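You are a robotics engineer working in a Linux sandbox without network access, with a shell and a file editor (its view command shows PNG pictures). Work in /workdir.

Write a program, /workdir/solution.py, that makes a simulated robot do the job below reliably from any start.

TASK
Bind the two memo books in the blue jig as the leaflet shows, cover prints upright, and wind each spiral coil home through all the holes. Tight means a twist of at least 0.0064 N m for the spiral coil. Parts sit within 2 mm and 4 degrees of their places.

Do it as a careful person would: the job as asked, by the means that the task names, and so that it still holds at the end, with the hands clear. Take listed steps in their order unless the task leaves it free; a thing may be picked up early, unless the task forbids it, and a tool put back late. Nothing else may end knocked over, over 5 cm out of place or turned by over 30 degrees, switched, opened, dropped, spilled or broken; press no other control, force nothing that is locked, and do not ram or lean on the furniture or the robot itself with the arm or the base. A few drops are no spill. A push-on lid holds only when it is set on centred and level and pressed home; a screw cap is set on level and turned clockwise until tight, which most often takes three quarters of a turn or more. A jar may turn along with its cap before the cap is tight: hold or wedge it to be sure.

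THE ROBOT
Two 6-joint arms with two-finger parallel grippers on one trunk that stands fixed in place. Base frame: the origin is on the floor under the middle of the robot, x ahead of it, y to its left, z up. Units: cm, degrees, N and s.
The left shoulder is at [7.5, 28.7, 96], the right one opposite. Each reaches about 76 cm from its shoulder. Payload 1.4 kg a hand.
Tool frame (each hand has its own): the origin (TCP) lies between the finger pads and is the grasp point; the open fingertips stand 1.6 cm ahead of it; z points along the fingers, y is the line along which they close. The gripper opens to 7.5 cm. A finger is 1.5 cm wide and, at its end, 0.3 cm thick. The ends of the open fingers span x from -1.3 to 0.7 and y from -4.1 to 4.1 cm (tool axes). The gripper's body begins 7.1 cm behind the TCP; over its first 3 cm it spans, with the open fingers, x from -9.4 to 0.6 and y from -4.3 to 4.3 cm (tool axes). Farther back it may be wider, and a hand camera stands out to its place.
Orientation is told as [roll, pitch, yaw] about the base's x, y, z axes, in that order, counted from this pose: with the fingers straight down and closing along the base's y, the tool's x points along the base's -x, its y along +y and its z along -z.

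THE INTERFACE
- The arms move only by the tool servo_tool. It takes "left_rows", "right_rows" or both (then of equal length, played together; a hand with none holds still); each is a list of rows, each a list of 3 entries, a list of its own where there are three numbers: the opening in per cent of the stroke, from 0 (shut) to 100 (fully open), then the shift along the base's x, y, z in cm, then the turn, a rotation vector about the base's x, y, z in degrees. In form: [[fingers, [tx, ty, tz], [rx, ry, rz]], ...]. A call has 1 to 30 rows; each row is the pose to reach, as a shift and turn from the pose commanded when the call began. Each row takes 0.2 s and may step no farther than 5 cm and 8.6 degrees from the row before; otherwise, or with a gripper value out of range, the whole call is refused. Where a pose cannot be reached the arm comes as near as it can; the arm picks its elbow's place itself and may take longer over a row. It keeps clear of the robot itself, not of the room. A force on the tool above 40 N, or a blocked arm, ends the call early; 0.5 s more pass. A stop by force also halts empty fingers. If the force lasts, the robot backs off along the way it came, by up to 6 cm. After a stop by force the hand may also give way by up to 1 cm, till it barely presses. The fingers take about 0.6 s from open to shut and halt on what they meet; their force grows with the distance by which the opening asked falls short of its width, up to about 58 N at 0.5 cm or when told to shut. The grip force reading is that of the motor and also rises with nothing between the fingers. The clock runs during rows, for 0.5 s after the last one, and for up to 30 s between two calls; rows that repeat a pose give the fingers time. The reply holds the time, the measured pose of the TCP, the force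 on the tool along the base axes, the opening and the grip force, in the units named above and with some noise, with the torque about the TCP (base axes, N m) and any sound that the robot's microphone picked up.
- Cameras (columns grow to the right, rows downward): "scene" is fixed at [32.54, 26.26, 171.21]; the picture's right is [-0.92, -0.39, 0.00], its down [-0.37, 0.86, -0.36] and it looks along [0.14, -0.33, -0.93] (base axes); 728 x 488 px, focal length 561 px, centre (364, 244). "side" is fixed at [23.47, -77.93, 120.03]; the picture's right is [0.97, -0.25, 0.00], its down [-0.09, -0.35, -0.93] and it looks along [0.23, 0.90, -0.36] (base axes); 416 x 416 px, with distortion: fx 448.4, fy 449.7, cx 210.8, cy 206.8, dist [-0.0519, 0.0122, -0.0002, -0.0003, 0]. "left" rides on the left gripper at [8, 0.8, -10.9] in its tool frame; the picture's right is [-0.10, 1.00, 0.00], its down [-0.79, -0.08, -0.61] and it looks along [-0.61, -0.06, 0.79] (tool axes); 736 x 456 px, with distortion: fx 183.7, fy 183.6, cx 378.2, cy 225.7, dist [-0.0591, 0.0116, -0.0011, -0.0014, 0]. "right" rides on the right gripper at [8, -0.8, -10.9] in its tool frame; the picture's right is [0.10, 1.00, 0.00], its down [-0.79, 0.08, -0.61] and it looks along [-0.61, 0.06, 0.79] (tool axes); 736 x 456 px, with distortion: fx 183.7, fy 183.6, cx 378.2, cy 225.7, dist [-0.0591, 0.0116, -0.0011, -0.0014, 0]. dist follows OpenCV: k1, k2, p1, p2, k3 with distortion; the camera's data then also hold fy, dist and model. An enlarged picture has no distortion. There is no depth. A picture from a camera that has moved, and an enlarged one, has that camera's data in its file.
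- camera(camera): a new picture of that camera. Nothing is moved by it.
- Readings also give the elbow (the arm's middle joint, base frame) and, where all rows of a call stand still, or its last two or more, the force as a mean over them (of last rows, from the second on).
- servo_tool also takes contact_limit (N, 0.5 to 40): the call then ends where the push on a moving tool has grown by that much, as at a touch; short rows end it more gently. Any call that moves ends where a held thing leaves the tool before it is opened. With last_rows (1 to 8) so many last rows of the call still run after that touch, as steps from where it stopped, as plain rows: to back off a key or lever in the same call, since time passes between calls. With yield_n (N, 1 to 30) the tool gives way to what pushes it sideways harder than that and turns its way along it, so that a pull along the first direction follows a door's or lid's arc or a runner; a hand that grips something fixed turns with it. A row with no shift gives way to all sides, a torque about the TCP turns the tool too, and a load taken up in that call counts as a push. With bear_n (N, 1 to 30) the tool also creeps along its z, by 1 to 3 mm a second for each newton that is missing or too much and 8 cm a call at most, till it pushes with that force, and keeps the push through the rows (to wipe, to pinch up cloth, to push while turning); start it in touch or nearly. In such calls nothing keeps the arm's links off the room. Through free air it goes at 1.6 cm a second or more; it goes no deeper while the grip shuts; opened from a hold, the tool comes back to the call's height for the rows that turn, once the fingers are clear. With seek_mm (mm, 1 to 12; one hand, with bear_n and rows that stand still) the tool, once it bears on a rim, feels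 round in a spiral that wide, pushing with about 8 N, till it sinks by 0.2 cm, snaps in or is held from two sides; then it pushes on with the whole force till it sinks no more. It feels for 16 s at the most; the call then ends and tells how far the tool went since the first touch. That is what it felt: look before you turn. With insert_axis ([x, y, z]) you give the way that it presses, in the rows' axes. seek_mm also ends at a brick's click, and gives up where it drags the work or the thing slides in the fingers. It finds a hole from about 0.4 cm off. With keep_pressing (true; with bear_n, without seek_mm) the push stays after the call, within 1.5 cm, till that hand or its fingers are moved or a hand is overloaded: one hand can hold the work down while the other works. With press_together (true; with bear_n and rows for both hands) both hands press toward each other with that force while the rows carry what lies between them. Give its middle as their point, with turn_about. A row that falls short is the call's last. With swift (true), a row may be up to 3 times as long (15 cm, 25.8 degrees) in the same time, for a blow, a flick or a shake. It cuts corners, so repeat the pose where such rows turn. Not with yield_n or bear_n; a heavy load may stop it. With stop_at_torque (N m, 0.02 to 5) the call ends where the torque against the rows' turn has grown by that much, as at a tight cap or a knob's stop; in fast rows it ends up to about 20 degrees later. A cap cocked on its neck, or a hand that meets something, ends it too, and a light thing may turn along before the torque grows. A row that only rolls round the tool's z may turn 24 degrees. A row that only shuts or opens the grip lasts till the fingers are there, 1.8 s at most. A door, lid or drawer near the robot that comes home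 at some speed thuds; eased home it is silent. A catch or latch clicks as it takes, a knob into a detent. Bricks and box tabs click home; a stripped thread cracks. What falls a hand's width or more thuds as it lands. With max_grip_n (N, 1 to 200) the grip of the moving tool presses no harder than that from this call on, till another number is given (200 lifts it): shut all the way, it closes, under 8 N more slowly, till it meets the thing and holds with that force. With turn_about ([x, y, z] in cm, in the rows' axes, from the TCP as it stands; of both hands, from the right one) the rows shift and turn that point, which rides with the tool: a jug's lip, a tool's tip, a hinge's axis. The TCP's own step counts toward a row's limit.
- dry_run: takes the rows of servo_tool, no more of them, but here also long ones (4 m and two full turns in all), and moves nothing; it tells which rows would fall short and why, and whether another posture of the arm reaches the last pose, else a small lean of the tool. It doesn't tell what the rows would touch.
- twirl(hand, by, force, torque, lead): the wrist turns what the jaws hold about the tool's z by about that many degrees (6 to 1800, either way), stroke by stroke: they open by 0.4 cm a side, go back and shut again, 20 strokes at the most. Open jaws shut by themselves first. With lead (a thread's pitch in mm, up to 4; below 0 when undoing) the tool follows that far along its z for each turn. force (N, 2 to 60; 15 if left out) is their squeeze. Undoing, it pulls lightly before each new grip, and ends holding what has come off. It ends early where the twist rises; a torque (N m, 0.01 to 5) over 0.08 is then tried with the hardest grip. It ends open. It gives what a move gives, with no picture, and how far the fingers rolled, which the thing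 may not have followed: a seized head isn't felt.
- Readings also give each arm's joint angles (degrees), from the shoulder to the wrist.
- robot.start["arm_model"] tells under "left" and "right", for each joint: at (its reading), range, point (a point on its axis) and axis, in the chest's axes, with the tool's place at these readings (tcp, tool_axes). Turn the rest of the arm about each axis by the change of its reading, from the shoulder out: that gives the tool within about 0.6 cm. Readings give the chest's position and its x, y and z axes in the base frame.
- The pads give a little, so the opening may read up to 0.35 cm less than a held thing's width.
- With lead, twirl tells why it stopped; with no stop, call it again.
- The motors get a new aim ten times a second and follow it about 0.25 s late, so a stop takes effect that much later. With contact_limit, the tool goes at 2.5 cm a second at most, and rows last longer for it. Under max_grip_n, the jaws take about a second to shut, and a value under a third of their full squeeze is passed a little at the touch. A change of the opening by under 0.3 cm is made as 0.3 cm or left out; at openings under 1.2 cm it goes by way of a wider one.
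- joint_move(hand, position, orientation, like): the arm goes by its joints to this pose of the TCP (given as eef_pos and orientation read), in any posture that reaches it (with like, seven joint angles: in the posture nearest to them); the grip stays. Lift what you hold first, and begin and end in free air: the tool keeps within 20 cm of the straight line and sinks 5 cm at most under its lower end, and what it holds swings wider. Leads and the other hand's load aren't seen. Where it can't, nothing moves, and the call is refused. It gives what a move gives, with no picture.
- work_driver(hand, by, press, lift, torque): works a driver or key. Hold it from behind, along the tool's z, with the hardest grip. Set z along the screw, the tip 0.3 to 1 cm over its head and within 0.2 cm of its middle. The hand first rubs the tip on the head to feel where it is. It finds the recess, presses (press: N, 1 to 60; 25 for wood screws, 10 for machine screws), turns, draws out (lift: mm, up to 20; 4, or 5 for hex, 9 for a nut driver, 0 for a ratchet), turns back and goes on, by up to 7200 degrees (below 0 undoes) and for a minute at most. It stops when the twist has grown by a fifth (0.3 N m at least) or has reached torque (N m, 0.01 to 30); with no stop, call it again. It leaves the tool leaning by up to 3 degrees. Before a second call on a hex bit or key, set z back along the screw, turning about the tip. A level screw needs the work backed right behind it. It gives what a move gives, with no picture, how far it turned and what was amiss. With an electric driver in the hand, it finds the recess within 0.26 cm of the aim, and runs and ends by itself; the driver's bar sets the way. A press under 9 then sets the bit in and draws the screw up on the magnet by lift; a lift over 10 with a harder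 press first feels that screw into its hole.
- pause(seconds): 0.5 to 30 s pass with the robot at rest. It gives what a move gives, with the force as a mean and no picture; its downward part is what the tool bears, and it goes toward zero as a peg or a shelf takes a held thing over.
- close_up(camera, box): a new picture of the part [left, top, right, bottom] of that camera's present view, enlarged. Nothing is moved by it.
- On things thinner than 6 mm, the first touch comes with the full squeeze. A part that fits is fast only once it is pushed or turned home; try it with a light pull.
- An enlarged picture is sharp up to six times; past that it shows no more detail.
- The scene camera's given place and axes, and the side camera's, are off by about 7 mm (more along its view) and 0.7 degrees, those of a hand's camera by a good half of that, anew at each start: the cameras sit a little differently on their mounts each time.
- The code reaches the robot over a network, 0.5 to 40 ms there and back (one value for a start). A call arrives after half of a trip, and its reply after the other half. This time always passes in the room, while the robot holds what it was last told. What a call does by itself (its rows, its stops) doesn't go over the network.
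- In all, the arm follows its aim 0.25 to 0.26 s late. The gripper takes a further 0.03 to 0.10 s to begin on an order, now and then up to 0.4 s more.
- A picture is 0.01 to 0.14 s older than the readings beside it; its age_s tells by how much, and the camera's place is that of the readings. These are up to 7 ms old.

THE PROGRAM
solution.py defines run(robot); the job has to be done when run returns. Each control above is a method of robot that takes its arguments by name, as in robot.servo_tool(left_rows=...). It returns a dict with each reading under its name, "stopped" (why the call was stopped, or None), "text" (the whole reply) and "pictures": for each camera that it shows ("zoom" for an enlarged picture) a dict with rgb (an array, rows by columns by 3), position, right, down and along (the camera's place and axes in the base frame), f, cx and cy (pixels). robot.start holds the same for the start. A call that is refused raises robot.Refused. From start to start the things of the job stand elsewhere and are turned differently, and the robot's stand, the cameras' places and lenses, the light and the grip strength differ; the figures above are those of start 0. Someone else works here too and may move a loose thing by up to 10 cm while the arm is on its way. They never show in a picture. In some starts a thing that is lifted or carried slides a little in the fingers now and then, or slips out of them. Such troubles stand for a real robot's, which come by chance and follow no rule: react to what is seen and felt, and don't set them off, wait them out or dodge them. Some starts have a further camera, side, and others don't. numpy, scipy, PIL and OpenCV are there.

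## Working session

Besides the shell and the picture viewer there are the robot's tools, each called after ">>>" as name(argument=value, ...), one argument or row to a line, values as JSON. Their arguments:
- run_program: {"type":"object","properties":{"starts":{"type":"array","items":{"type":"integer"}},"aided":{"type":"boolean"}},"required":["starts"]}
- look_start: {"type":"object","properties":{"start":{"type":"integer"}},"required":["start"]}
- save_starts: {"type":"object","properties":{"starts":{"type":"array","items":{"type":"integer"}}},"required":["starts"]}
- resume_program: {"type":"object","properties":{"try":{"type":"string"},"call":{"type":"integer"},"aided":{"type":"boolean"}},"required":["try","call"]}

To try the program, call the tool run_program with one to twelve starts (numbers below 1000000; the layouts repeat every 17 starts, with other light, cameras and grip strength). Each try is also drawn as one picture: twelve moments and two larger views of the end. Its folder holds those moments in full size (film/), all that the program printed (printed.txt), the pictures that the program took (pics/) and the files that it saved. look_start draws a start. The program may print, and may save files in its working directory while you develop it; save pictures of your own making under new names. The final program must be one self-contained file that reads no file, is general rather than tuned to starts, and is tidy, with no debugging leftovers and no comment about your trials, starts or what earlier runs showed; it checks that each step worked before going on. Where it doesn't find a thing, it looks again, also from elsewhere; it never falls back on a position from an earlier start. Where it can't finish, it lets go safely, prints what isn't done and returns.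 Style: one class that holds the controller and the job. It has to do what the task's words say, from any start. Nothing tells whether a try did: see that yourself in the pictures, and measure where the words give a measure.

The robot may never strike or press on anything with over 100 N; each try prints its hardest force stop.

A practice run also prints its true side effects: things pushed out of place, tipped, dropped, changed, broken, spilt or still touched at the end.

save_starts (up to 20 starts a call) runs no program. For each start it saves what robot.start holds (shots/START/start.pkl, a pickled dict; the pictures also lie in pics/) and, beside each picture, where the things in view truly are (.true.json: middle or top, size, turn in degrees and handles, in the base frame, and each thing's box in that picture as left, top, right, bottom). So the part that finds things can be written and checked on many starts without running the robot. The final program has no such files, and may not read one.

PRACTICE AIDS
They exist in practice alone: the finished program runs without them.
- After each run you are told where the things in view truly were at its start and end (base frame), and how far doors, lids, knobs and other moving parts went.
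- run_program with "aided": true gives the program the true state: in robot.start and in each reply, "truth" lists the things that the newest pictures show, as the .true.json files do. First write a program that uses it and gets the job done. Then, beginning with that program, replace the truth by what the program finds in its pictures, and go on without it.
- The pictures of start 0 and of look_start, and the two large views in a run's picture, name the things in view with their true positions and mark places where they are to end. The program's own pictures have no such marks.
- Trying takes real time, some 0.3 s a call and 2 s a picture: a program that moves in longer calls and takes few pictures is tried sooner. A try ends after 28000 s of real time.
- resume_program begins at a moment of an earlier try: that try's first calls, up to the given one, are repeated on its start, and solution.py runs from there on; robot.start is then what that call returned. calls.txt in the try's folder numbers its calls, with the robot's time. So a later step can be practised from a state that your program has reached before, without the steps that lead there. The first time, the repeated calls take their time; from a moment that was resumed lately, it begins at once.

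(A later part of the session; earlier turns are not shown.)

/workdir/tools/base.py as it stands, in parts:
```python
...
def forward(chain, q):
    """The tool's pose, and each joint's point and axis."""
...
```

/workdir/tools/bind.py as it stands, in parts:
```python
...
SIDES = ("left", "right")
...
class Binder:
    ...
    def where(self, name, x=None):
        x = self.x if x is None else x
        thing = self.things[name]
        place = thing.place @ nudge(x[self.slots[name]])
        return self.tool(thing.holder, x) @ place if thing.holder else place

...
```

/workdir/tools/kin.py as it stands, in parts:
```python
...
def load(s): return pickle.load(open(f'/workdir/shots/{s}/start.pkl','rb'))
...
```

```bash
cd /workdir/tools; cat > t_lag.py <<'E'
import pickle,glob
from bind import *
np.set_printoptions(precision=2,suppress=True,linewidth=200)
for f in sorted(glob.glob('../runs/032*/D.pkl')):
  D,C=pickle.load(open(f,'rb'));print(f,[d[-1] for d in D if d[-1]])
  for s in SIDES:
    R=[d for d in D if d[0]==s];res={3:[],5:[],8:[],16:[]};TT=[];LL=[]
    for b in range(4):
        B=R[17*b+2:17*b+17];lag=np.array([d[2]-d[4] for d in B]);st=np.array([d[2]-d[1] for d in B]);sg=np.sign(st);ok=np.abs(st)>3
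        tau=[]
        for d in B:
            T,p,a=forward(C[s],d[4]);tau.append(np.c_[np.cross(a,T[:3,3]-p)/100,a]@d[5])
        tau=np.array(tau);bias=[];db=[];tb=[];kp=[]
        for j in range(6):
            m=ok[:,j];c=np.linalg.lstsq(np.c_[np.ones(m.sum()),sg[m,j]],lag[m,j],rcond=None)[0];bias.append(c[0]);db.append(c[1])
            k=np.polyfit(tau[:,j],lag[:,j],1);tb.append(k[1]);kp.append(k[0])
        r=np.where(ok,(lag-bias)*sg-db,np.nan)
        for d,x in zip(B,r):res[d[3]].append(x)
        print(s[0],'bias',np.array(bias),'db',np.array(db),'sd',np.nanstd(r,0),'| lag at tau0',np.array(tb),'deg/Nm',np.array(kp))
    for n in res:print('   rows',n,np.nanmean(res[n],0),np.nanstd(res[n],0))
E
python3 t_lag.py
```

```text
../runs/032_start10/D.pkl []
l bias [-0.05 -0.07 -0.16  0.03 -0.13 -0.04] db [0.29 0.82 0.89 0.62 0.72 0.49] sd [0.12 0.23 0.28 0.23 0.15 0.16] | lag at tau0 [-0.05 -0.12 -0.07  0.07 -0.16 -0.02] deg/Nm [-0.55  0.61 -0.6  -0.14  0.23  2.75]
l bias [-0.06 -0.07 -0.17 -0.01 -0.   -0.04] db [0.22 1.12 0.84 0.7  0.64 0.6 ] sd [0.13 0.14 0.21 0.21 0.12 0.07] | lag at tau0 [-0.02 -0.18 -0.23  0.07  0.01  0.03] deg/Nm [-0.8  -0.23 -0.6   0.65 -0.79 -5.28]
l bias [ 0.08 -0.05 -0.16 -0.13 -0.01  0.06] db [0.19 1.12 0.69 0.67 0.63 0.44] sd [0.1  0.18 0.33 0.21 0.08 0.11] | lag at tau0 [ 0.1   0.04 -0.04 -0.02  0.11  0.09] deg/Nm [ 0.22 -0.66 -0.55 -0.39 -4.06 -4.47]
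l bias [ 0.   -0.   -0.2  -0.12  0.1  -0.02] db [0.24 1.09 0.73 0.63 0.79 0.5 ] sd [0.09 0.18 0.3  0.19 0.11 0.12] | lag at tau0 [-0.02  0.08 -0.15 -0.1   0.04  0.06] deg/Nm [-0.16 -0.06 -0.46 -0.48  0.39  2.01]
   rows 3 [-0.06 -0.07 -0.08 -0.01  0.01  0.01] [0.11 0.2  0.37 0.23 0.13 0.12]
   rows 5 [ 0.    0.03 -0.09  0.05 -0.01  0.04] [0.12 0.11 0.21 0.17 0.11 0.07]
   rows 8 [ 0.04  0.    0.16  0.01  0.02 -0.04] [0.1  0.23 0.21 0.17 0.1  0.13]
   rows 16 [ 0.01  0.05 -0.08 -0.07 -0.05  0.02] [0.06 0.12 0.21 0.28 0.12 0.12]
r bias [-0.06 -0.01 -0.24  0.1  -0.11 -0.02] db [0.36 0.81 0.87 0.65 0.66 0.51] sd [0.11 0.13 0.18 0.19 0.12 0.18] | lag at tau0 [ 0.04 -0.02 -0.15  0.17 -0.17 -0.09] deg/Nm [-1.15 -0.27 -0.76 -0.59 -1.53  0.8 ]
r bias [-0.1  -0.13 -0.13  0.01 -0.01 -0.01] db [0.34 1.12 0.69 0.78 0.67 0.61] sd [0.12 0.15 0.28 0.17 0.14 0.12] | lag at tau0 [-0.16 -0.03 -0.11 -0.03  0.05 -0.11] deg/Nm [-0.81 -0.9  -0.58  0.28 -1.23 -5.73]
r bias [-0.   -0.15 -0.07 -0.08 -0.11  0.02] db [0.27 1.16 0.55 1.02 0.63 0.71] sd [0.18 0.28 0.33 0.27 0.14 0.14] | lag at tau0 [-0.03 -0.05 -0.03  0.   -0.18  0.06] deg/Nm [-0.51 -0.39 -0.37 -0.83  1.21 -2.38]
r bias [-0.08 -0.18 -0.13 -0.08  0.11 -0.05] db [0.33 1.13 0.71 0.71 0.87 0.63] sd [0.12 0.17 0.18 0.19 0.13 0.14] | lag at tau0 [-0.05 -0.14 -0.09 -0.02  0.11 -0.02] deg/Nm [-0.22  0.69 -0.42 -0.25 -2.9  -0.27]
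   rows 3 [-0.12 -0.19 -0.22  0.02 -0.04  0.15] [0.18 0.2  0.18 0.3  0.1  0.17]
   rows 5 [ 0.06  0.09  0.18  0.04 -0.02 -0.04] [0.07 0.25 0.42 0.21 0.15 0.12]
   rows 8 [ 0.01 -0.01 -0.03 -0.02 -0.01 -0.01] [0.11 0.09 0.16 0.16 0.15 0.11]
   rows 16 [ 0.04  0.06  0.08 -0.01  0.04 -0.03] [0.1  0.12 0.17 0.17 0.12 0.14]
../runs/032_start4/D.pkl []
l bias [-0.05 -0.09 -0.17 -0.05 -0.15 -0.02] db [0.31 0.83 0.96 0.7  0.68 0.51] sd [0.11 0.15 0.15 0.16 0.12 0.14] | lag at tau0 [-0.01 -0.16  0.    0.01 -0.15 -0.08] deg/Nm [-0.67  0.57 -0.59 -0.16  1.78  2.61]
l bias [-0.05 -0.1  -0.21 -0.01 -0.05  0.05] db [0.31 1.16 0.91 0.77 0.53 0.53] sd [0.09 0.16 0.26 0.25 0.12 0.09] | lag at tau0 [-0.02 -0.3  -0.16  0.   -0.04  0.07] deg/Nm [-0.83  0.26 -0.53  0.59 -1.2   1.65]
l bias [-0.02 -0.22  0.02 -0.19 -0.11  0.06] db [0.26 1.19 0.71 0.95 0.69 0.58] sd [0.13 0.2  0.38 0.19 0.15 0.11] | lag at tau0 [-0.   -0.14  0.08 -0.08 -0.06  0.09] deg/Nm [-0.1  -0.67 -0.54 -0.7  -3.2  -4.02]
l bias [ 0.02 -0.25 -0.11 -0.06  0.12  0.04] db [0.24 1.16 0.78 0.76 0.74 0.56] sd [0.12 0.18 0.31 0.2  0.15 0.18] | lag at tau0 [-0.   -0.14  0.   -0.04  0.07  0.1 ] deg/Nm [-0.14 -0.04 -0.49 -0.49  0.22  2.1 ]
   rows 3 [-0.08 -0.03 -0.07  0.04 -0.03  0.  ] [0.12 0.22 0.31 0.2  0.14 0.15]
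   rows 5 [ 0.03 -0.03  0.03 -0.03  0.    0.03] [0.1  0.17 0.29 0.21 0.1  0.12]
   rows 8 [ 0.04  0.01  0.14 -0.02  0.05 -0.03] [0.09 0.17 0.24 0.18 0.15 0.15]
   rows 16 [-0.02  0.06 -0.2   0.03 -0.07  0.03] [0.07 0.1  0.17 0.21 0.08 0.07]
r bias [ 0.08 -0.07 -0.19  0.08 -0.03  0.06] db [0.27 0.86 0.73 0.8  0.77 0.6 ] sd [0.12 0.14 0.18 0.15 0.09 0.18] | lag at tau0 [ 0.08 -0.08 -0.24  0.05  0.01 -0.01] deg/Nm [-0.45 -0.42 -0.68 -0.8  -2.57 -0.86]
r bias [-0.01 -0.17 -0.09 -0.05 -0.01  0.02] db [0.25 1.03 0.88 0.89 0.64 0.67] sd [0.1  0.24 0.25 0.21 0.14 0.13] | lag at tau0 [ 0.03 -0.1   0.08 -0.2  -0.02 -0.14] deg/Nm [-0.65 -0.44 -0.61  0.52 -2.57 -7.32]
r bias [ 0.05 -0.02 -0.46  0.22 -0.11 -0.  ] db [0.2  1.24 0.89 0.91 0.64 0.68] sd [0.15 0.34 0.26 0.25 0.13 0.16] | lag at tau0 [ 0.06  0.16 -0.32  0.34 -0.16  0.06] deg/Nm [-0.37 -0.4  -0.57 -0.65  0.76 -3.38]
r bias [ 0.04 -0.18 -0.18  0.04  0.1   0.02] db [0.26 1.31 0.75 0.89 0.85 0.69] sd [0.07 0.18 0.31 0.22 0.12 0.13] | lag at tau0 [ 0.08 -0.17 -0.08  0.1   0.07  0.05] deg/Nm [-0.03  0.57 -0.48 -0.25 -3.34  0.05]
   rows 3 [-0.07 -0.21 -0.1  -0.03  0.04  0.1 ] [0.16 0.32 0.26 0.2  0.13 0.17]
   rows 5 [ 0.04 -0.   -0.01  0.09 -0.01  0.02] [0.05 0.17 0.28 0.18 0.09 0.14]
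   rows 8 [ 0.02  0.01  0.03  0.02  0.02 -0.05] [0.11 0.15 0.15 0.19 0.14 0.16]
   rows 16 [ 0.01  0.1   0.03 -0.03 -0.03 -0.01] [0.08 0.2  0.3  0.23 0.11 0.13]
```

```bash
cd /workdir; ls; ls tools runs; wc -l tools/*.py; cat tools/base.py
```

```text
pics
runs
shots
solution.py
start0
tools
v
runs:
002_start0
003_start2
004_start2
005_start13
006_start9
007_start10
007_start4
007_start9
008_start2
009_start2
010_start2
011_start10
012_start10
013_start10
014_start10
015_start10
016_start10
017_start10
018_start10
019_start10
020_start10
021_start10
022_start10
023_start10
024_start10
025_start10
026_start10
027_start10
028_start10
029_start10
030_start10
031_start10
032_start10
032_start4

tools:
Js.pkl
__pycache__
arm.py
base.py
bind.py
bind_v1.py
core.py
dev.py
fm.py
jigfit0.py
jigfit1.py
kin.py
lg.sh
mont.py
reach.py
t_cal.py
t_coil.py
t_end.py
t_fing.py
t_geo.py
t_hole.py
t_jig.py
t_lag.py
t_reach.py
t_seek.py
t_up.py
t_up2.py
vis.py
wrap.py
    33 tools/arm.py
   417 tools/base.py
   492 tools/bind.py
   484 tools/bind_v1.py
   345 tools/core.py
    78 tools/dev.py
    15 tools/fm.py
    24 tools/jigfit0.py
    71 tools/jigfit1.py
    45 tools/kin.py
    12 tools/mont.py
    21 tools/reach.py
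    25 tools/t_cal.py
    22 tools/t_coil.py
    17 tools/t_end.py
    45 tools/t_fing.py
    33 tools/t_geo.py
    15 tools/t_hole.py
    41 tools/t_jig.py
    20 tools/t_lag.py
    20 tools/t_reach.py
    26 tools/t_seek.py
    15 tools/t_up.py
    20 tools/t_up2.py
    86 tools/vis.py
    83 tools/wrap.py
  2505 total
from types import SimpleNamespace as Record

import cv2
import numpy as np
from scipy.spatial import ConvexHull
from scipy.spatial.transform import Rotation

X, Y, Z = np.eye(3)


# ---------------------------------------------------------------- poses

def turn(vector):
    """Rotation matrix of a rotation vector in degrees."""
    return cv2.Rodrigues(np.radians(np.asarray(vector, float)))[0]


def turn_vector(matrix):
    return Rotation.from_matrix(matrix[:3, :3]).as_rotvec(degrees=True)


def pose(point=(0, 0, 0), axes=np.eye(3)):
    T = np.eye(4)
    T[:3, :3], T[:3, 3] = axes, point
    return T


def nudge(x):
    """Pose of a shift x[:3] and a turn x[3:6]."""
    return pose(x[:3], turn(x[3:6]))


def gap(A, B):
    """The nudge that takes pose A to pose B, in A's axes."""
    D = inverse(A) @ B
    return np.r_[D[:3, 3], turn_vector(D)]


def inverse(T):
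    return pose(-T[:3, 3] @ T[:3, :3], T[:3, :3].T)


def carry(T, points):
    return np.asarray(points, float) @ T[:3, :3].T + T[:3, 3]


def unit(v):
    return v / np.maximum(np.linalg.norm(v, axis=-1, keepdims=True), 1e-9)


def slopes(function, x, step=0.01):
    """Value and Jacobian of a function."""
    value = function(x)
    return value, np.stack([(function(x + step * e) - value) / step for e in np.eye(len(x))], -1)


# ---------------------------------------------------------------- solids

def box(xs, ys, zs):
    return np.array([(x, y, z) for x in xs for y in ys for z in zs], float)


def within(planes, points, margin=0.0):
    return np.any([(points @ p[:, :3].T + p[:, 3] < margin).all(1) for p in planes], 0)


def solid(parts, spacing=0.3):
    """A union of convex parts [(corners, tint)], with points along its sharp edges."""
    planes, rows = [], []
    for corners, tint in parts:
        corners = np.asarray(corners, float)
        faces = np.unique(ConvexHull(corners).equations.round(6), axis=0)
        planes.append(faces)
        on = np.abs(corners @ faces[:, :3].T + faces[:, 3]) < 1e-3
        for i, j in zip(*np.triu_indices(len(corners), 1)):
            both = faces[on[i] & on[j], :3]
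            if len(both) == 2:
                run = corners[j] - corners[i]
                count = max(1, round(np.linalg.norm(run) / spacing))
                rows += [(corners[i] + run * (k + 0.5) / count, unit(run), both[0], both[1], tint)
                         for k in range(count)]
    point, along, one, other, tint = map(np.array, zip(*rows))
    keep = np.ones(len(point), bool)
    for a, b in ((one, other), (other, one)):
        beyond = point + 0.03 * unit(b - a * (a * b).sum(1, keepdims=True))
        keep &= ~within(planes, beyond - 0.005 * a) | within(planes, beyond + 0.01 * a)
    return Record(planes=planes, tints=[t for _, t in parts], corners=np.vstack([c for c, _ in parts]), wire=0,
                  point=point[keep], along=along[keep], one=one[keep], other=other[keep], tint=tint[keep])


def first_hit(body, eye, points, margin=0.0):
    """For rays from eye through points: how far (1 is at the point) the body is met, and in which tint."""
    rays = points - eye
    best, tint = np.full(len(points), np.inf), np.full(len(points), -1)
    for faces, own in zip(body.planes, body.tints):
        rate = rays @ faces[:, :3].T
        at = (margin - faces[:, :3] @ eye - faces[:, 3]) / np.where(rate == 0, 1e-9, rate)
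        enter = np.where(rate < 0, at, 0).max(1).clip(0)
        hit = (enter < np.where(rate >= 0, at, np.inf).min(1)) & (enter < best)
        best[hit], tint[hit] = enter[hit], own
    return best, tint


# ---------------------------------------------------------------- pictures

ANY, TABLE, BLUE, WOOD, YELLOW, RED, NEUTRAL, DARK = range(-1, 7)


def view_of(picture):
    u, _, v = np.linalg.svd(np.array([picture["right"], picture["down"], picture["along"]]).T)
    return Record(rgb=picture["rgb"], place=pose(picture["position"], u @ v), dist=picture.get("dist"),
                  f=np.array([picture["f"], picture.get("fy", picture["f"])]),
                  centre=np.array([picture["cx"], picture["cy"]]) - 0.5,
                  size=np.array(picture["rgb"].shape[1::-1]),
                  log=cv2.GaussianBlur(np.log(picture["rgb"].astype(np.float32) + 6), (0, 0), 0.8))


def project(view, points):
    """Pixels of points given in the camera's axes."""
    x = points[..., :2] / np.maximum(points[..., 2:], 0.3)
    if view.dist is not None:
        k1, k2, p1, p2, _ = view.dist
        a, b = x[..., 0], x[..., 1]
        r = a * a + b * b
        g = 1 + k1 * r + k2 * r * r
        x = np.stack([a * g + 2 * p1 * a * b + p2 * (r + 2 * a * a),
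                      b * g + p1 * (r + 2 * b * b) + 2 * p2 * a * b], -1)
    return x * view.f + view.centre


def read(image, pixels):
    pixels = pixels.astype(np.float32)
    return cv2.remap(image, pixels[..., 0], pixels[..., 1], cv2.INTER_LINEAR, borderMode=cv2.BORDER_REPLICATE)


def chroma(log):
    return log[..., [0, 2]] - log[..., [1]]


def table_chroma(view, points):
    """The table's colour in a picture, from points (in the camera's axes) that mostly lie on it."""
    pixel = project(view, points)
    pixel = pixel[(points[:, 2] > 2) & (pixel > 0).all(1) & (pixel < view.size).all(1)]
    c = chroma(read(view.log, pixel[None])[0])
    c = c[c.sum(1) < np.median(c.sum(1))]
    return np.median(c, 0)


def likeness(c, tint):
    """How well colours c (red and blue against the table's) suit a tint, 0 to 1."""
    a, b = c[..., 0], c[..., 1]
    x = {TABLE: 0.17 - np.hypot(a, b), BLUE: np.minimum(b - a - 0.33, -a - 0.08),
         WOOD: np.minimum(np.minimum(a - 0.15, a - b - 0.22), 0.1 - b), YELLOW: np.minimum(-0.2 - b, 0.34 - a),
         RED: np.minimum(a - 0.5, b - 0.1), NEUTRAL: np.minimum(0.3 - np.abs(a - b), a + b - 0.12)}[tint]
    return 1 / (1 + np.exp(np.clip(-x / 0.04, -30, 30)))


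def edge_points(view, body, place, others, limit):
    """The edge points of a body (place: its pose in the camera) that show, with the tints beside them."""
    eye = inverse(place)[:3, 3]
    ray = eye - body.point
    facing = body.wire or ((body.one * ray).sum(1) > 0) | ((body.other * ray).sum(1) > 0)
    seen = carry(place, body.point)
    pixel = project(view, seen)
    pick = np.flatnonzero(np.logical_and(facing, seen[:, 2] > 2) & (pixel > 3).all(1) & (pixel < view.size - 4).all(1))
    pick = pick[first_hit(body, eye, body.point[pick], -0.01)[0] > 1]
    for other, at, margin in others:
        pick = pick[first_hit(other, inverse(at)[:3, 3], carry(inverse(at), seen[pick]), margin)[0] > 1]
    if len(pick) > limit:
        pick = pick[np.linspace(0, len(pick) - 1, limit).astype(int)]
    point = body.point[pick]
    out = unit(np.cross(body.along[pick], ray[pick]))
    run = unit(project(view, carry(place, point + 0.01 * body.along[pick])) - pixel[pick])
    normal = run[:, ::-1] * [-1, 1]
    out *= np.sign(((project(view, carry(place, point + 0.01 * out)) - pixel[pick]) * normal).sum(1))[:, None]
    if body.wire:
        flank = np.arange(len(pick)) % 2 * 2 - 1
        point = point + body.wire * out * flank[:, None]
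        return point, project(view, carry(place, point)), normal * flank[:, None], [0 * flank + DARK, 0 * flank + ANY]
    sides = []
    for sign in (-1, 1):
        beside = point + sign * out * 3 * seen[pick, 2:] / view.f[0]
        depth, tint = first_hit(body, eye, beside)
        for other, at, _ in others:
            d, t = first_hit(other, inverse(at)[:3, 3], carry(inverse(at) @ place, beside))
            depth, tint = np.minimum(d, depth), np.where(d < depth, t, tint)
        sides.append(tint)
    return point, pixel[pick], normal, sides


def edge_peaks(view, pixel, normal, sides, reach, count=6):
    """The likeliest edges across each point: their offsets in pixels and their weights."""
    steps = np.arange(-reach - 4, reach + 5.0)
    line = pixel[:, None] + steps[:, None] * normal[:, None]
    run = (normal[:, ::-1] * [-1, 1])[:, None]
    colour = sum(read(view.log, line + k * run) for k in (-3, -1.5, 0, 1.5, 3)) / 5
    rise = np.linalg.norm(colour[:, 2:] - colour[:, :-2], axis=2)
    before, here, after = rise[:, 2:-4], rise[:, 3:-3], rise[:, 4:-2]
    floor = 1.5 * np.median(rise) + 0.01
    weight = ((here >= after) & (here > before)) * np.clip((here - floor) / (here + 0.08), 0, 1)
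    c = chroma(colour) - view.table
    weight[sides[0] == DARK] *= (colour[:, 7:-1] - colour[:, 1:-7]).mean(2)[sides[0] == DARK] > 0
    for side, near, far in ((sides[0], c[:, 1:-7], c[:, 7:-1]), (sides[1], c[:, 7:-1], c[:, 1:-7])):
        for tint in set(side) - {ANY, DARK}:
            rows = side == tint
            weight[rows] *= 0.1 + 0.9 * likeness(near[rows], tint)
            rows &= sides[0] != sides[1]
            if tint != NEUTRAL:
                weight[rows] *= 1 - 0.8 * likeness(far[rows], tint)
    offset = steps[4:-4] + np.clip(0.5 * (before - after) / np.minimum(before - 2 * here + after, -1e-6), -0.5, 0.5)
    best = np.argsort(-weight, 1)[:, :count]
    return np.take_along_axis(offset, best, 1), np.take_along_axis(weight, best, 1)


def settle(sights, x0, cov, tries=60, limit=450):
    """Find the unknowns x (prior x0, cov) with which the bodies' edges lie on those in the pictures.

    A sight is (view, body, function from x to the body's pose in the camera, other bodies that may hide it).
    Gives x, the information gained on it, and the share of the edges that were found."""
    random = np.random.default_rng(0)
    prior, x, spread = np.linalg.inv(cov), np.array(x0, float), cov
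    gained, share = 0 * prior, 0.0
    for stage in range(4):
        found = []
        for view, body, place, others in sights:
            point, pixel, normal, sides = edge_points(view, body, place(x), others(x), limit)
            if len(point) >= 5:
                J = slopes(lambda v: (project(view, carry(place(v), point)) * normal).sum(1), x)[1]
                reach = int(np.clip(2.5 * np.percentile(np.sqrt(((J @ spread) * J).sum(1)), 80), 5, 110))
                found.append((J, *edge_peaks(view, pixel, normal, sides, reach), np.full(len(J), reach)))
        if not found:
            return np.array(x0, float), 0 * prior, 0.0
        J, offset, weight, reach = (np.concatenate(part).astype(np.float32) for part in zip(*found))
        step = random.multivariate_normal(0 * x, spread, tries if reach.max() > 6 else 1)
        step[0] = 0
        for width in np.geomspace(max(reach.mean() / 4, 1.5), 0.9, 12):
            miss = offset - (step @ J.T).astype(np.float32)[..., None]
            pull = weight * np.exp(-0.5 * (miss / width) ** 2)
            total = pull.sum(2)
            trust = 0.3 / width ** 2 / (total + 0.15)
            gained = np.einsum("kn,ni,nj->kij", total * trust, J, J, optimize=True)
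            away = x + step - x0
            score = 0.3 * np.log(total + 0.15).sum(1) - 0.5 * ((away @ prior) * away).sum(1)
            step += np.linalg.solve(gained + prior, (((pull * miss).sum(2) * trust) @ J - away @ prior)[..., None])[..., 0]
            best = np.argsort(-score)[:max(1, int(len(step) * 0.8))]
            step, gained, total = step[best], gained[best], total[best]
        x, gained, share = x + step[0], gained[0], float((total[0] > 0.15).mean())
        spread = np.linalg.inv(prior + gained / (300, 30, 3, 1)[stage])
    return x, gained, share


# ---------------------------------------------------------------- the things of the job

LEAN = 15.0
SHEET = (12.7, 7.6)


def station(k):
    """A trough of the jig: x into its back wall, y from its end stop to the holes, z up the wall."""
    return pose((-0.43, -14.35 + 15.5 * k, 1.55), turn(Y * LEAN))


def jig_parts():
    parts = [(box((-3.95, 3.95), (-15.85, 15.85), (0.02, 0.75)), NEUTRAL)]
    for k in (0, 1):
        low = lambda x: (x * np.sin(np.radians(LEAN)) - 0.8) / np.cos(np.radians(LEAN))
        local = [box((0, 0.82), (-0.82, 11.24), (0, 4.97)),
                 [(x, y, z) for x in (-1.87, 0.82) for y in (-0.82, 13.97) for z in (0, low(x))],
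                 [(x, y, z) for y in (-0.82, 11.24)
                  for x, z in ((-1.24, 0), (-1.87, 0), (-1.87, 1.28), (-1.64, 1.28), (-1.24, 0.64))],
                 [(x, y, z) for x in (0, -1.24)
                  for y, z in ((-0.82, 0), (0, 0), (0, 2.27), (-0.41, 2.97), (-0.82, 2.97))],
                 [(x, y, z) for y in (1.77, 8.8) for x, z in ((0.82, low(0.82)), (0.82, 4.12), (3.14, low(3.14)))]]
        parts += [(carry(station(k), corners), BLUE) for corners in local]
    return parts


THICK = (0.2, 0.4, 0.4, 0.2)          # back board, squared block, ruled block, cover


def sheet_tint(side, layer):
    return (NEUTRAL, YELLOW, NEUTRAL, RED if side == "left" else NEUTRAL)[layer]


def sheet_part(side, layer, T=np.eye(4)):
    """A sheet: x toward its back, y toward its holes, z up from the middle of its lower edge."""
    t = THICK[layer] / 2
    return carry(T, box((-t, t), (-6.35, 6.35), (0, 7.6))), sheet_tint(side, layer)


def slot(layer):
    return pose((5.4 - 3.6 * layer, 0, 0.6))


def rack_parts(side, taken):
    return [(box((-6.9, 6.9), (-5, 5), (0.02, 2.6)), WOOD)] + [sheet_part(side, k, slot(k)) for k in range(taken, 4)]


def post(radius, low, high):
    angles = np.arange(8) * np.pi / 4
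    return np.array([(radius * np.cos(a), radius * np.sin(a), z) for a in angles for z in (low, high)])


def board_parts():
    return [(box((-2.5, 2.5), (-7, 7), (0.02, 1.2)), WOOD)]


PITCH, COIL_RADIUS, COIL_LENGTH = 0.847, 0.8, 9.8


def helix(heights):
    angle = 2 * np.pi * np.asarray(heights) / PITCH
    return np.stack([COIL_RADIUS * np.cos(angle), COIL_RADIUS * np.sin(angle), heights], -1)


def coil(low=0.5, high=COIL_LENGTH - 0.5):
    """A stretch of a spiral coil that stands on its origin."""
    heights = np.arange(low, high, PITCH / 40)
    return Record(planes=[], tints=[], corners=post(0.9, 0, COIL_LENGTH), wire=0.08, point=helix(heights),
                  along=unit(helix(heights + 0.001) - helix(heights)))


def wire_evidence(view, place, heights, others):
    """For heights along a coil's screw line: 1 where the picture shows wire, -1 where it shows none."""
    core = carry(place, helix(heights))
    pixel = project(view, core)
    across = unit(project(view, carry(place, helix(heights + 0.001))) - pixel)[:, ::-1] * [-1, 1]
    light = view.log.mean(2)
    shade = [read(light, (pixel + k * across * view.f[0] / core[:, 2:])[None])[0] for k in (-0.17, -0.04, 0, 0.04, 0.17)]
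    middle = np.min(shade[1:4], 0)
    ridge = np.minimum(shade[0], shade[4]) - middle
    shown = (core[:, 2] > 2) & (pixel > 3).all(1) & (pixel < view.size - 4).all(1)
    for other, at, margin in others:
        shown &= first_hit(other, inverse(at)[:3, 3], carry(inverse(at), core), margin)[0] > 1
    wire = shown & (ridge > 0.25)
    if wire.sum() < 20:
        return 0 * heights
    bright = np.clip((middle - np.median(middle[wire]) - 0.35) / 0.25, 0, 1)
    return shown * (np.clip((ridge - 0.1) / 0.2, 0, 1) * (1 - bright) - bright)


def finger_parts(opening, rows=3):
    cuts = [(1.6, (-0.78, 0.49), 0.3), (-1.42, (-2.83, 0.73), 0.63), (-3.5, (-4.24, 0.86), 1.42), (-7.1, (-6.7, 1), 3.0)]
    return [([(x, s * (opening / 2 + y), z) for z, xs, w in cuts[k:k + 2] for x in xs for y in (0, w)], NEUTRAL)
            for s in (-1, 1) for k in range(rows)]


def hand_parts(opening):
    return finger_parts(opening) + [(box((-9.4, 0.8), (-4.5, 4.5), (-10, -6.9)), NEUTRAL),
                                    (box((-8.5, -0.5), (-4, 4), (-26, -10)), NEUTRAL)]


def seek(view, camera, body, level, xs, ys, yaws, covers=(), count=3):
    """The places on the table (x, y, yaw) where a picture's colours suit a body best, with their scores."""
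    colour = chroma(cv2.GaussianBlur(view.log, (0, 0), 1)) - view.table
    tints = sorted({TABLE, *body.tints})
    maps = np.dstack([likeness(colour, tint) for tint in tints]).astype(np.float32)
    hidden = np.zeros(maps.shape[:2], np.uint8)
    for corners in covers:
        cv2.fillConvexPoly(hidden, cv2.convexHull(project(view, corners).clip(-3000, 3000).astype(np.int32)), 1)
    maps[hidden > 0] = 0.3
    random = np.random.default_rng(0)
    low, high = body.corners.min(0), body.corners.max(0)
    probes = random.uniform(low - [1.5, 1.5, 0], high + [1.5, 1.5, 0], (260, 3))
    grid = np.stack(np.meshgrid(np.arange(*xs, 0.8), np.arange(*ys, 0.8), level), -1).reshape(-1, 3)
    cells = np.unique(grid // 12, axis=0, return_inverse=True)[1].ravel()
    C, found = inverse(camera), []
    for yaw in yaws:
        R = turn(Z * yaw)
        for cell in range(cells.max() + 1):
            spots = grid[cells == cell]
            tint = first_hit(body, (camera[:3, 3] - spots.mean(0)) @ R, probes)[1].clip(TABLE)
            weight = np.array([0.3 if t == NEUTRAL else 1 for t in tint]) / np.sqrt(np.bincount(tint)[tint] + 10)
            pixels = project(view, carry(C, spots)[:, None] + probes @ R.T @ C[:3, :3].T).astype(np.float32)
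            seen = cv2.remap(maps, pixels[..., 0], pixels[..., 1], cv2.INTER_NEAREST, borderValue=[0.25] * 4)
            score = seen[:, np.arange(len(tint)), np.searchsorted(tints, tint)] @ weight / weight.sum()
            found.append((score.max(), *spots[score.argmax(), :2], yaw))
    best = []
    for row in sorted(found, reverse=True):
        if len(best) < count and all(np.hypot(row[1] - b[1], row[2] - b[2]) > 2.5 or abs(row[3] - b[3]) > 15 for b in best):
            best.append(row)
    return best


# ---------------------------------------------------------------- arms

def chain_of(start, side):
    model, used = start["arm_model"][side], [0, 1, 3, 4, 5, 6]
    chest = pose(start["chest position"], np.array(start["chest axes"]).T)
    u, _, v = np.linalg.svd(chest[:3, :3] @ np.array(model["tool_axes"]).T)
    return Record(used=used, at=np.array(model["at"])[used], limits=np.array(model["range"])[used].T,
                  points=carry(chest, model["point"])[used], tool=pose(carry(chest, model["tcp"]), u @ v),
                  axes=unit(np.array(model["axis"])[used] @ chest[:3, :3].T))


def forward(chain, q):
    """The tool's pose, and each joint's point and axis."""
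    T, points, axes = np.eye(4), [], []
    for point, axis, angle in zip(chain.points, chain.axes, q - chain.at):
        points.append(T[:3, :3] @ point + T[:3, 3])
        axes.append(T[:3, :3] @ axis)
        R = turn(axis * angle)
        T = T @ pose(point - R @ point, R)
    return T @ chain.tool, np.array(points), np.array(axes)


def solve(chain, goal, q, margin=0.0, rounds=40):
    """The joint angles near q that bring the tool to a pose, and by how much they miss it."""
    for _ in range(rounds):
        T, points, axes = forward(chain, q)
        miss = np.r_[goal[:3, 3] - T[:3, 3], 15 * np.radians(turn_vector(goal[:3, :3] @ T[:3, :3].T))]
        if np.linalg.norm(miss) < 2e-3:
            break
        J = np.c_[np.cross(axes, T[:3, 3] - points), 15 * axes].T
        step = np.degrees(np.linalg.solve(J.T @ J + 0.5 * np.eye(6), J.T @ miss))
        q = np.clip(q + step * min(1, 17 / np.abs(step).max()), chain.limits[0] + margin, chain.limits[1] - margin)
    return q, np.linalg.norm(miss)
```

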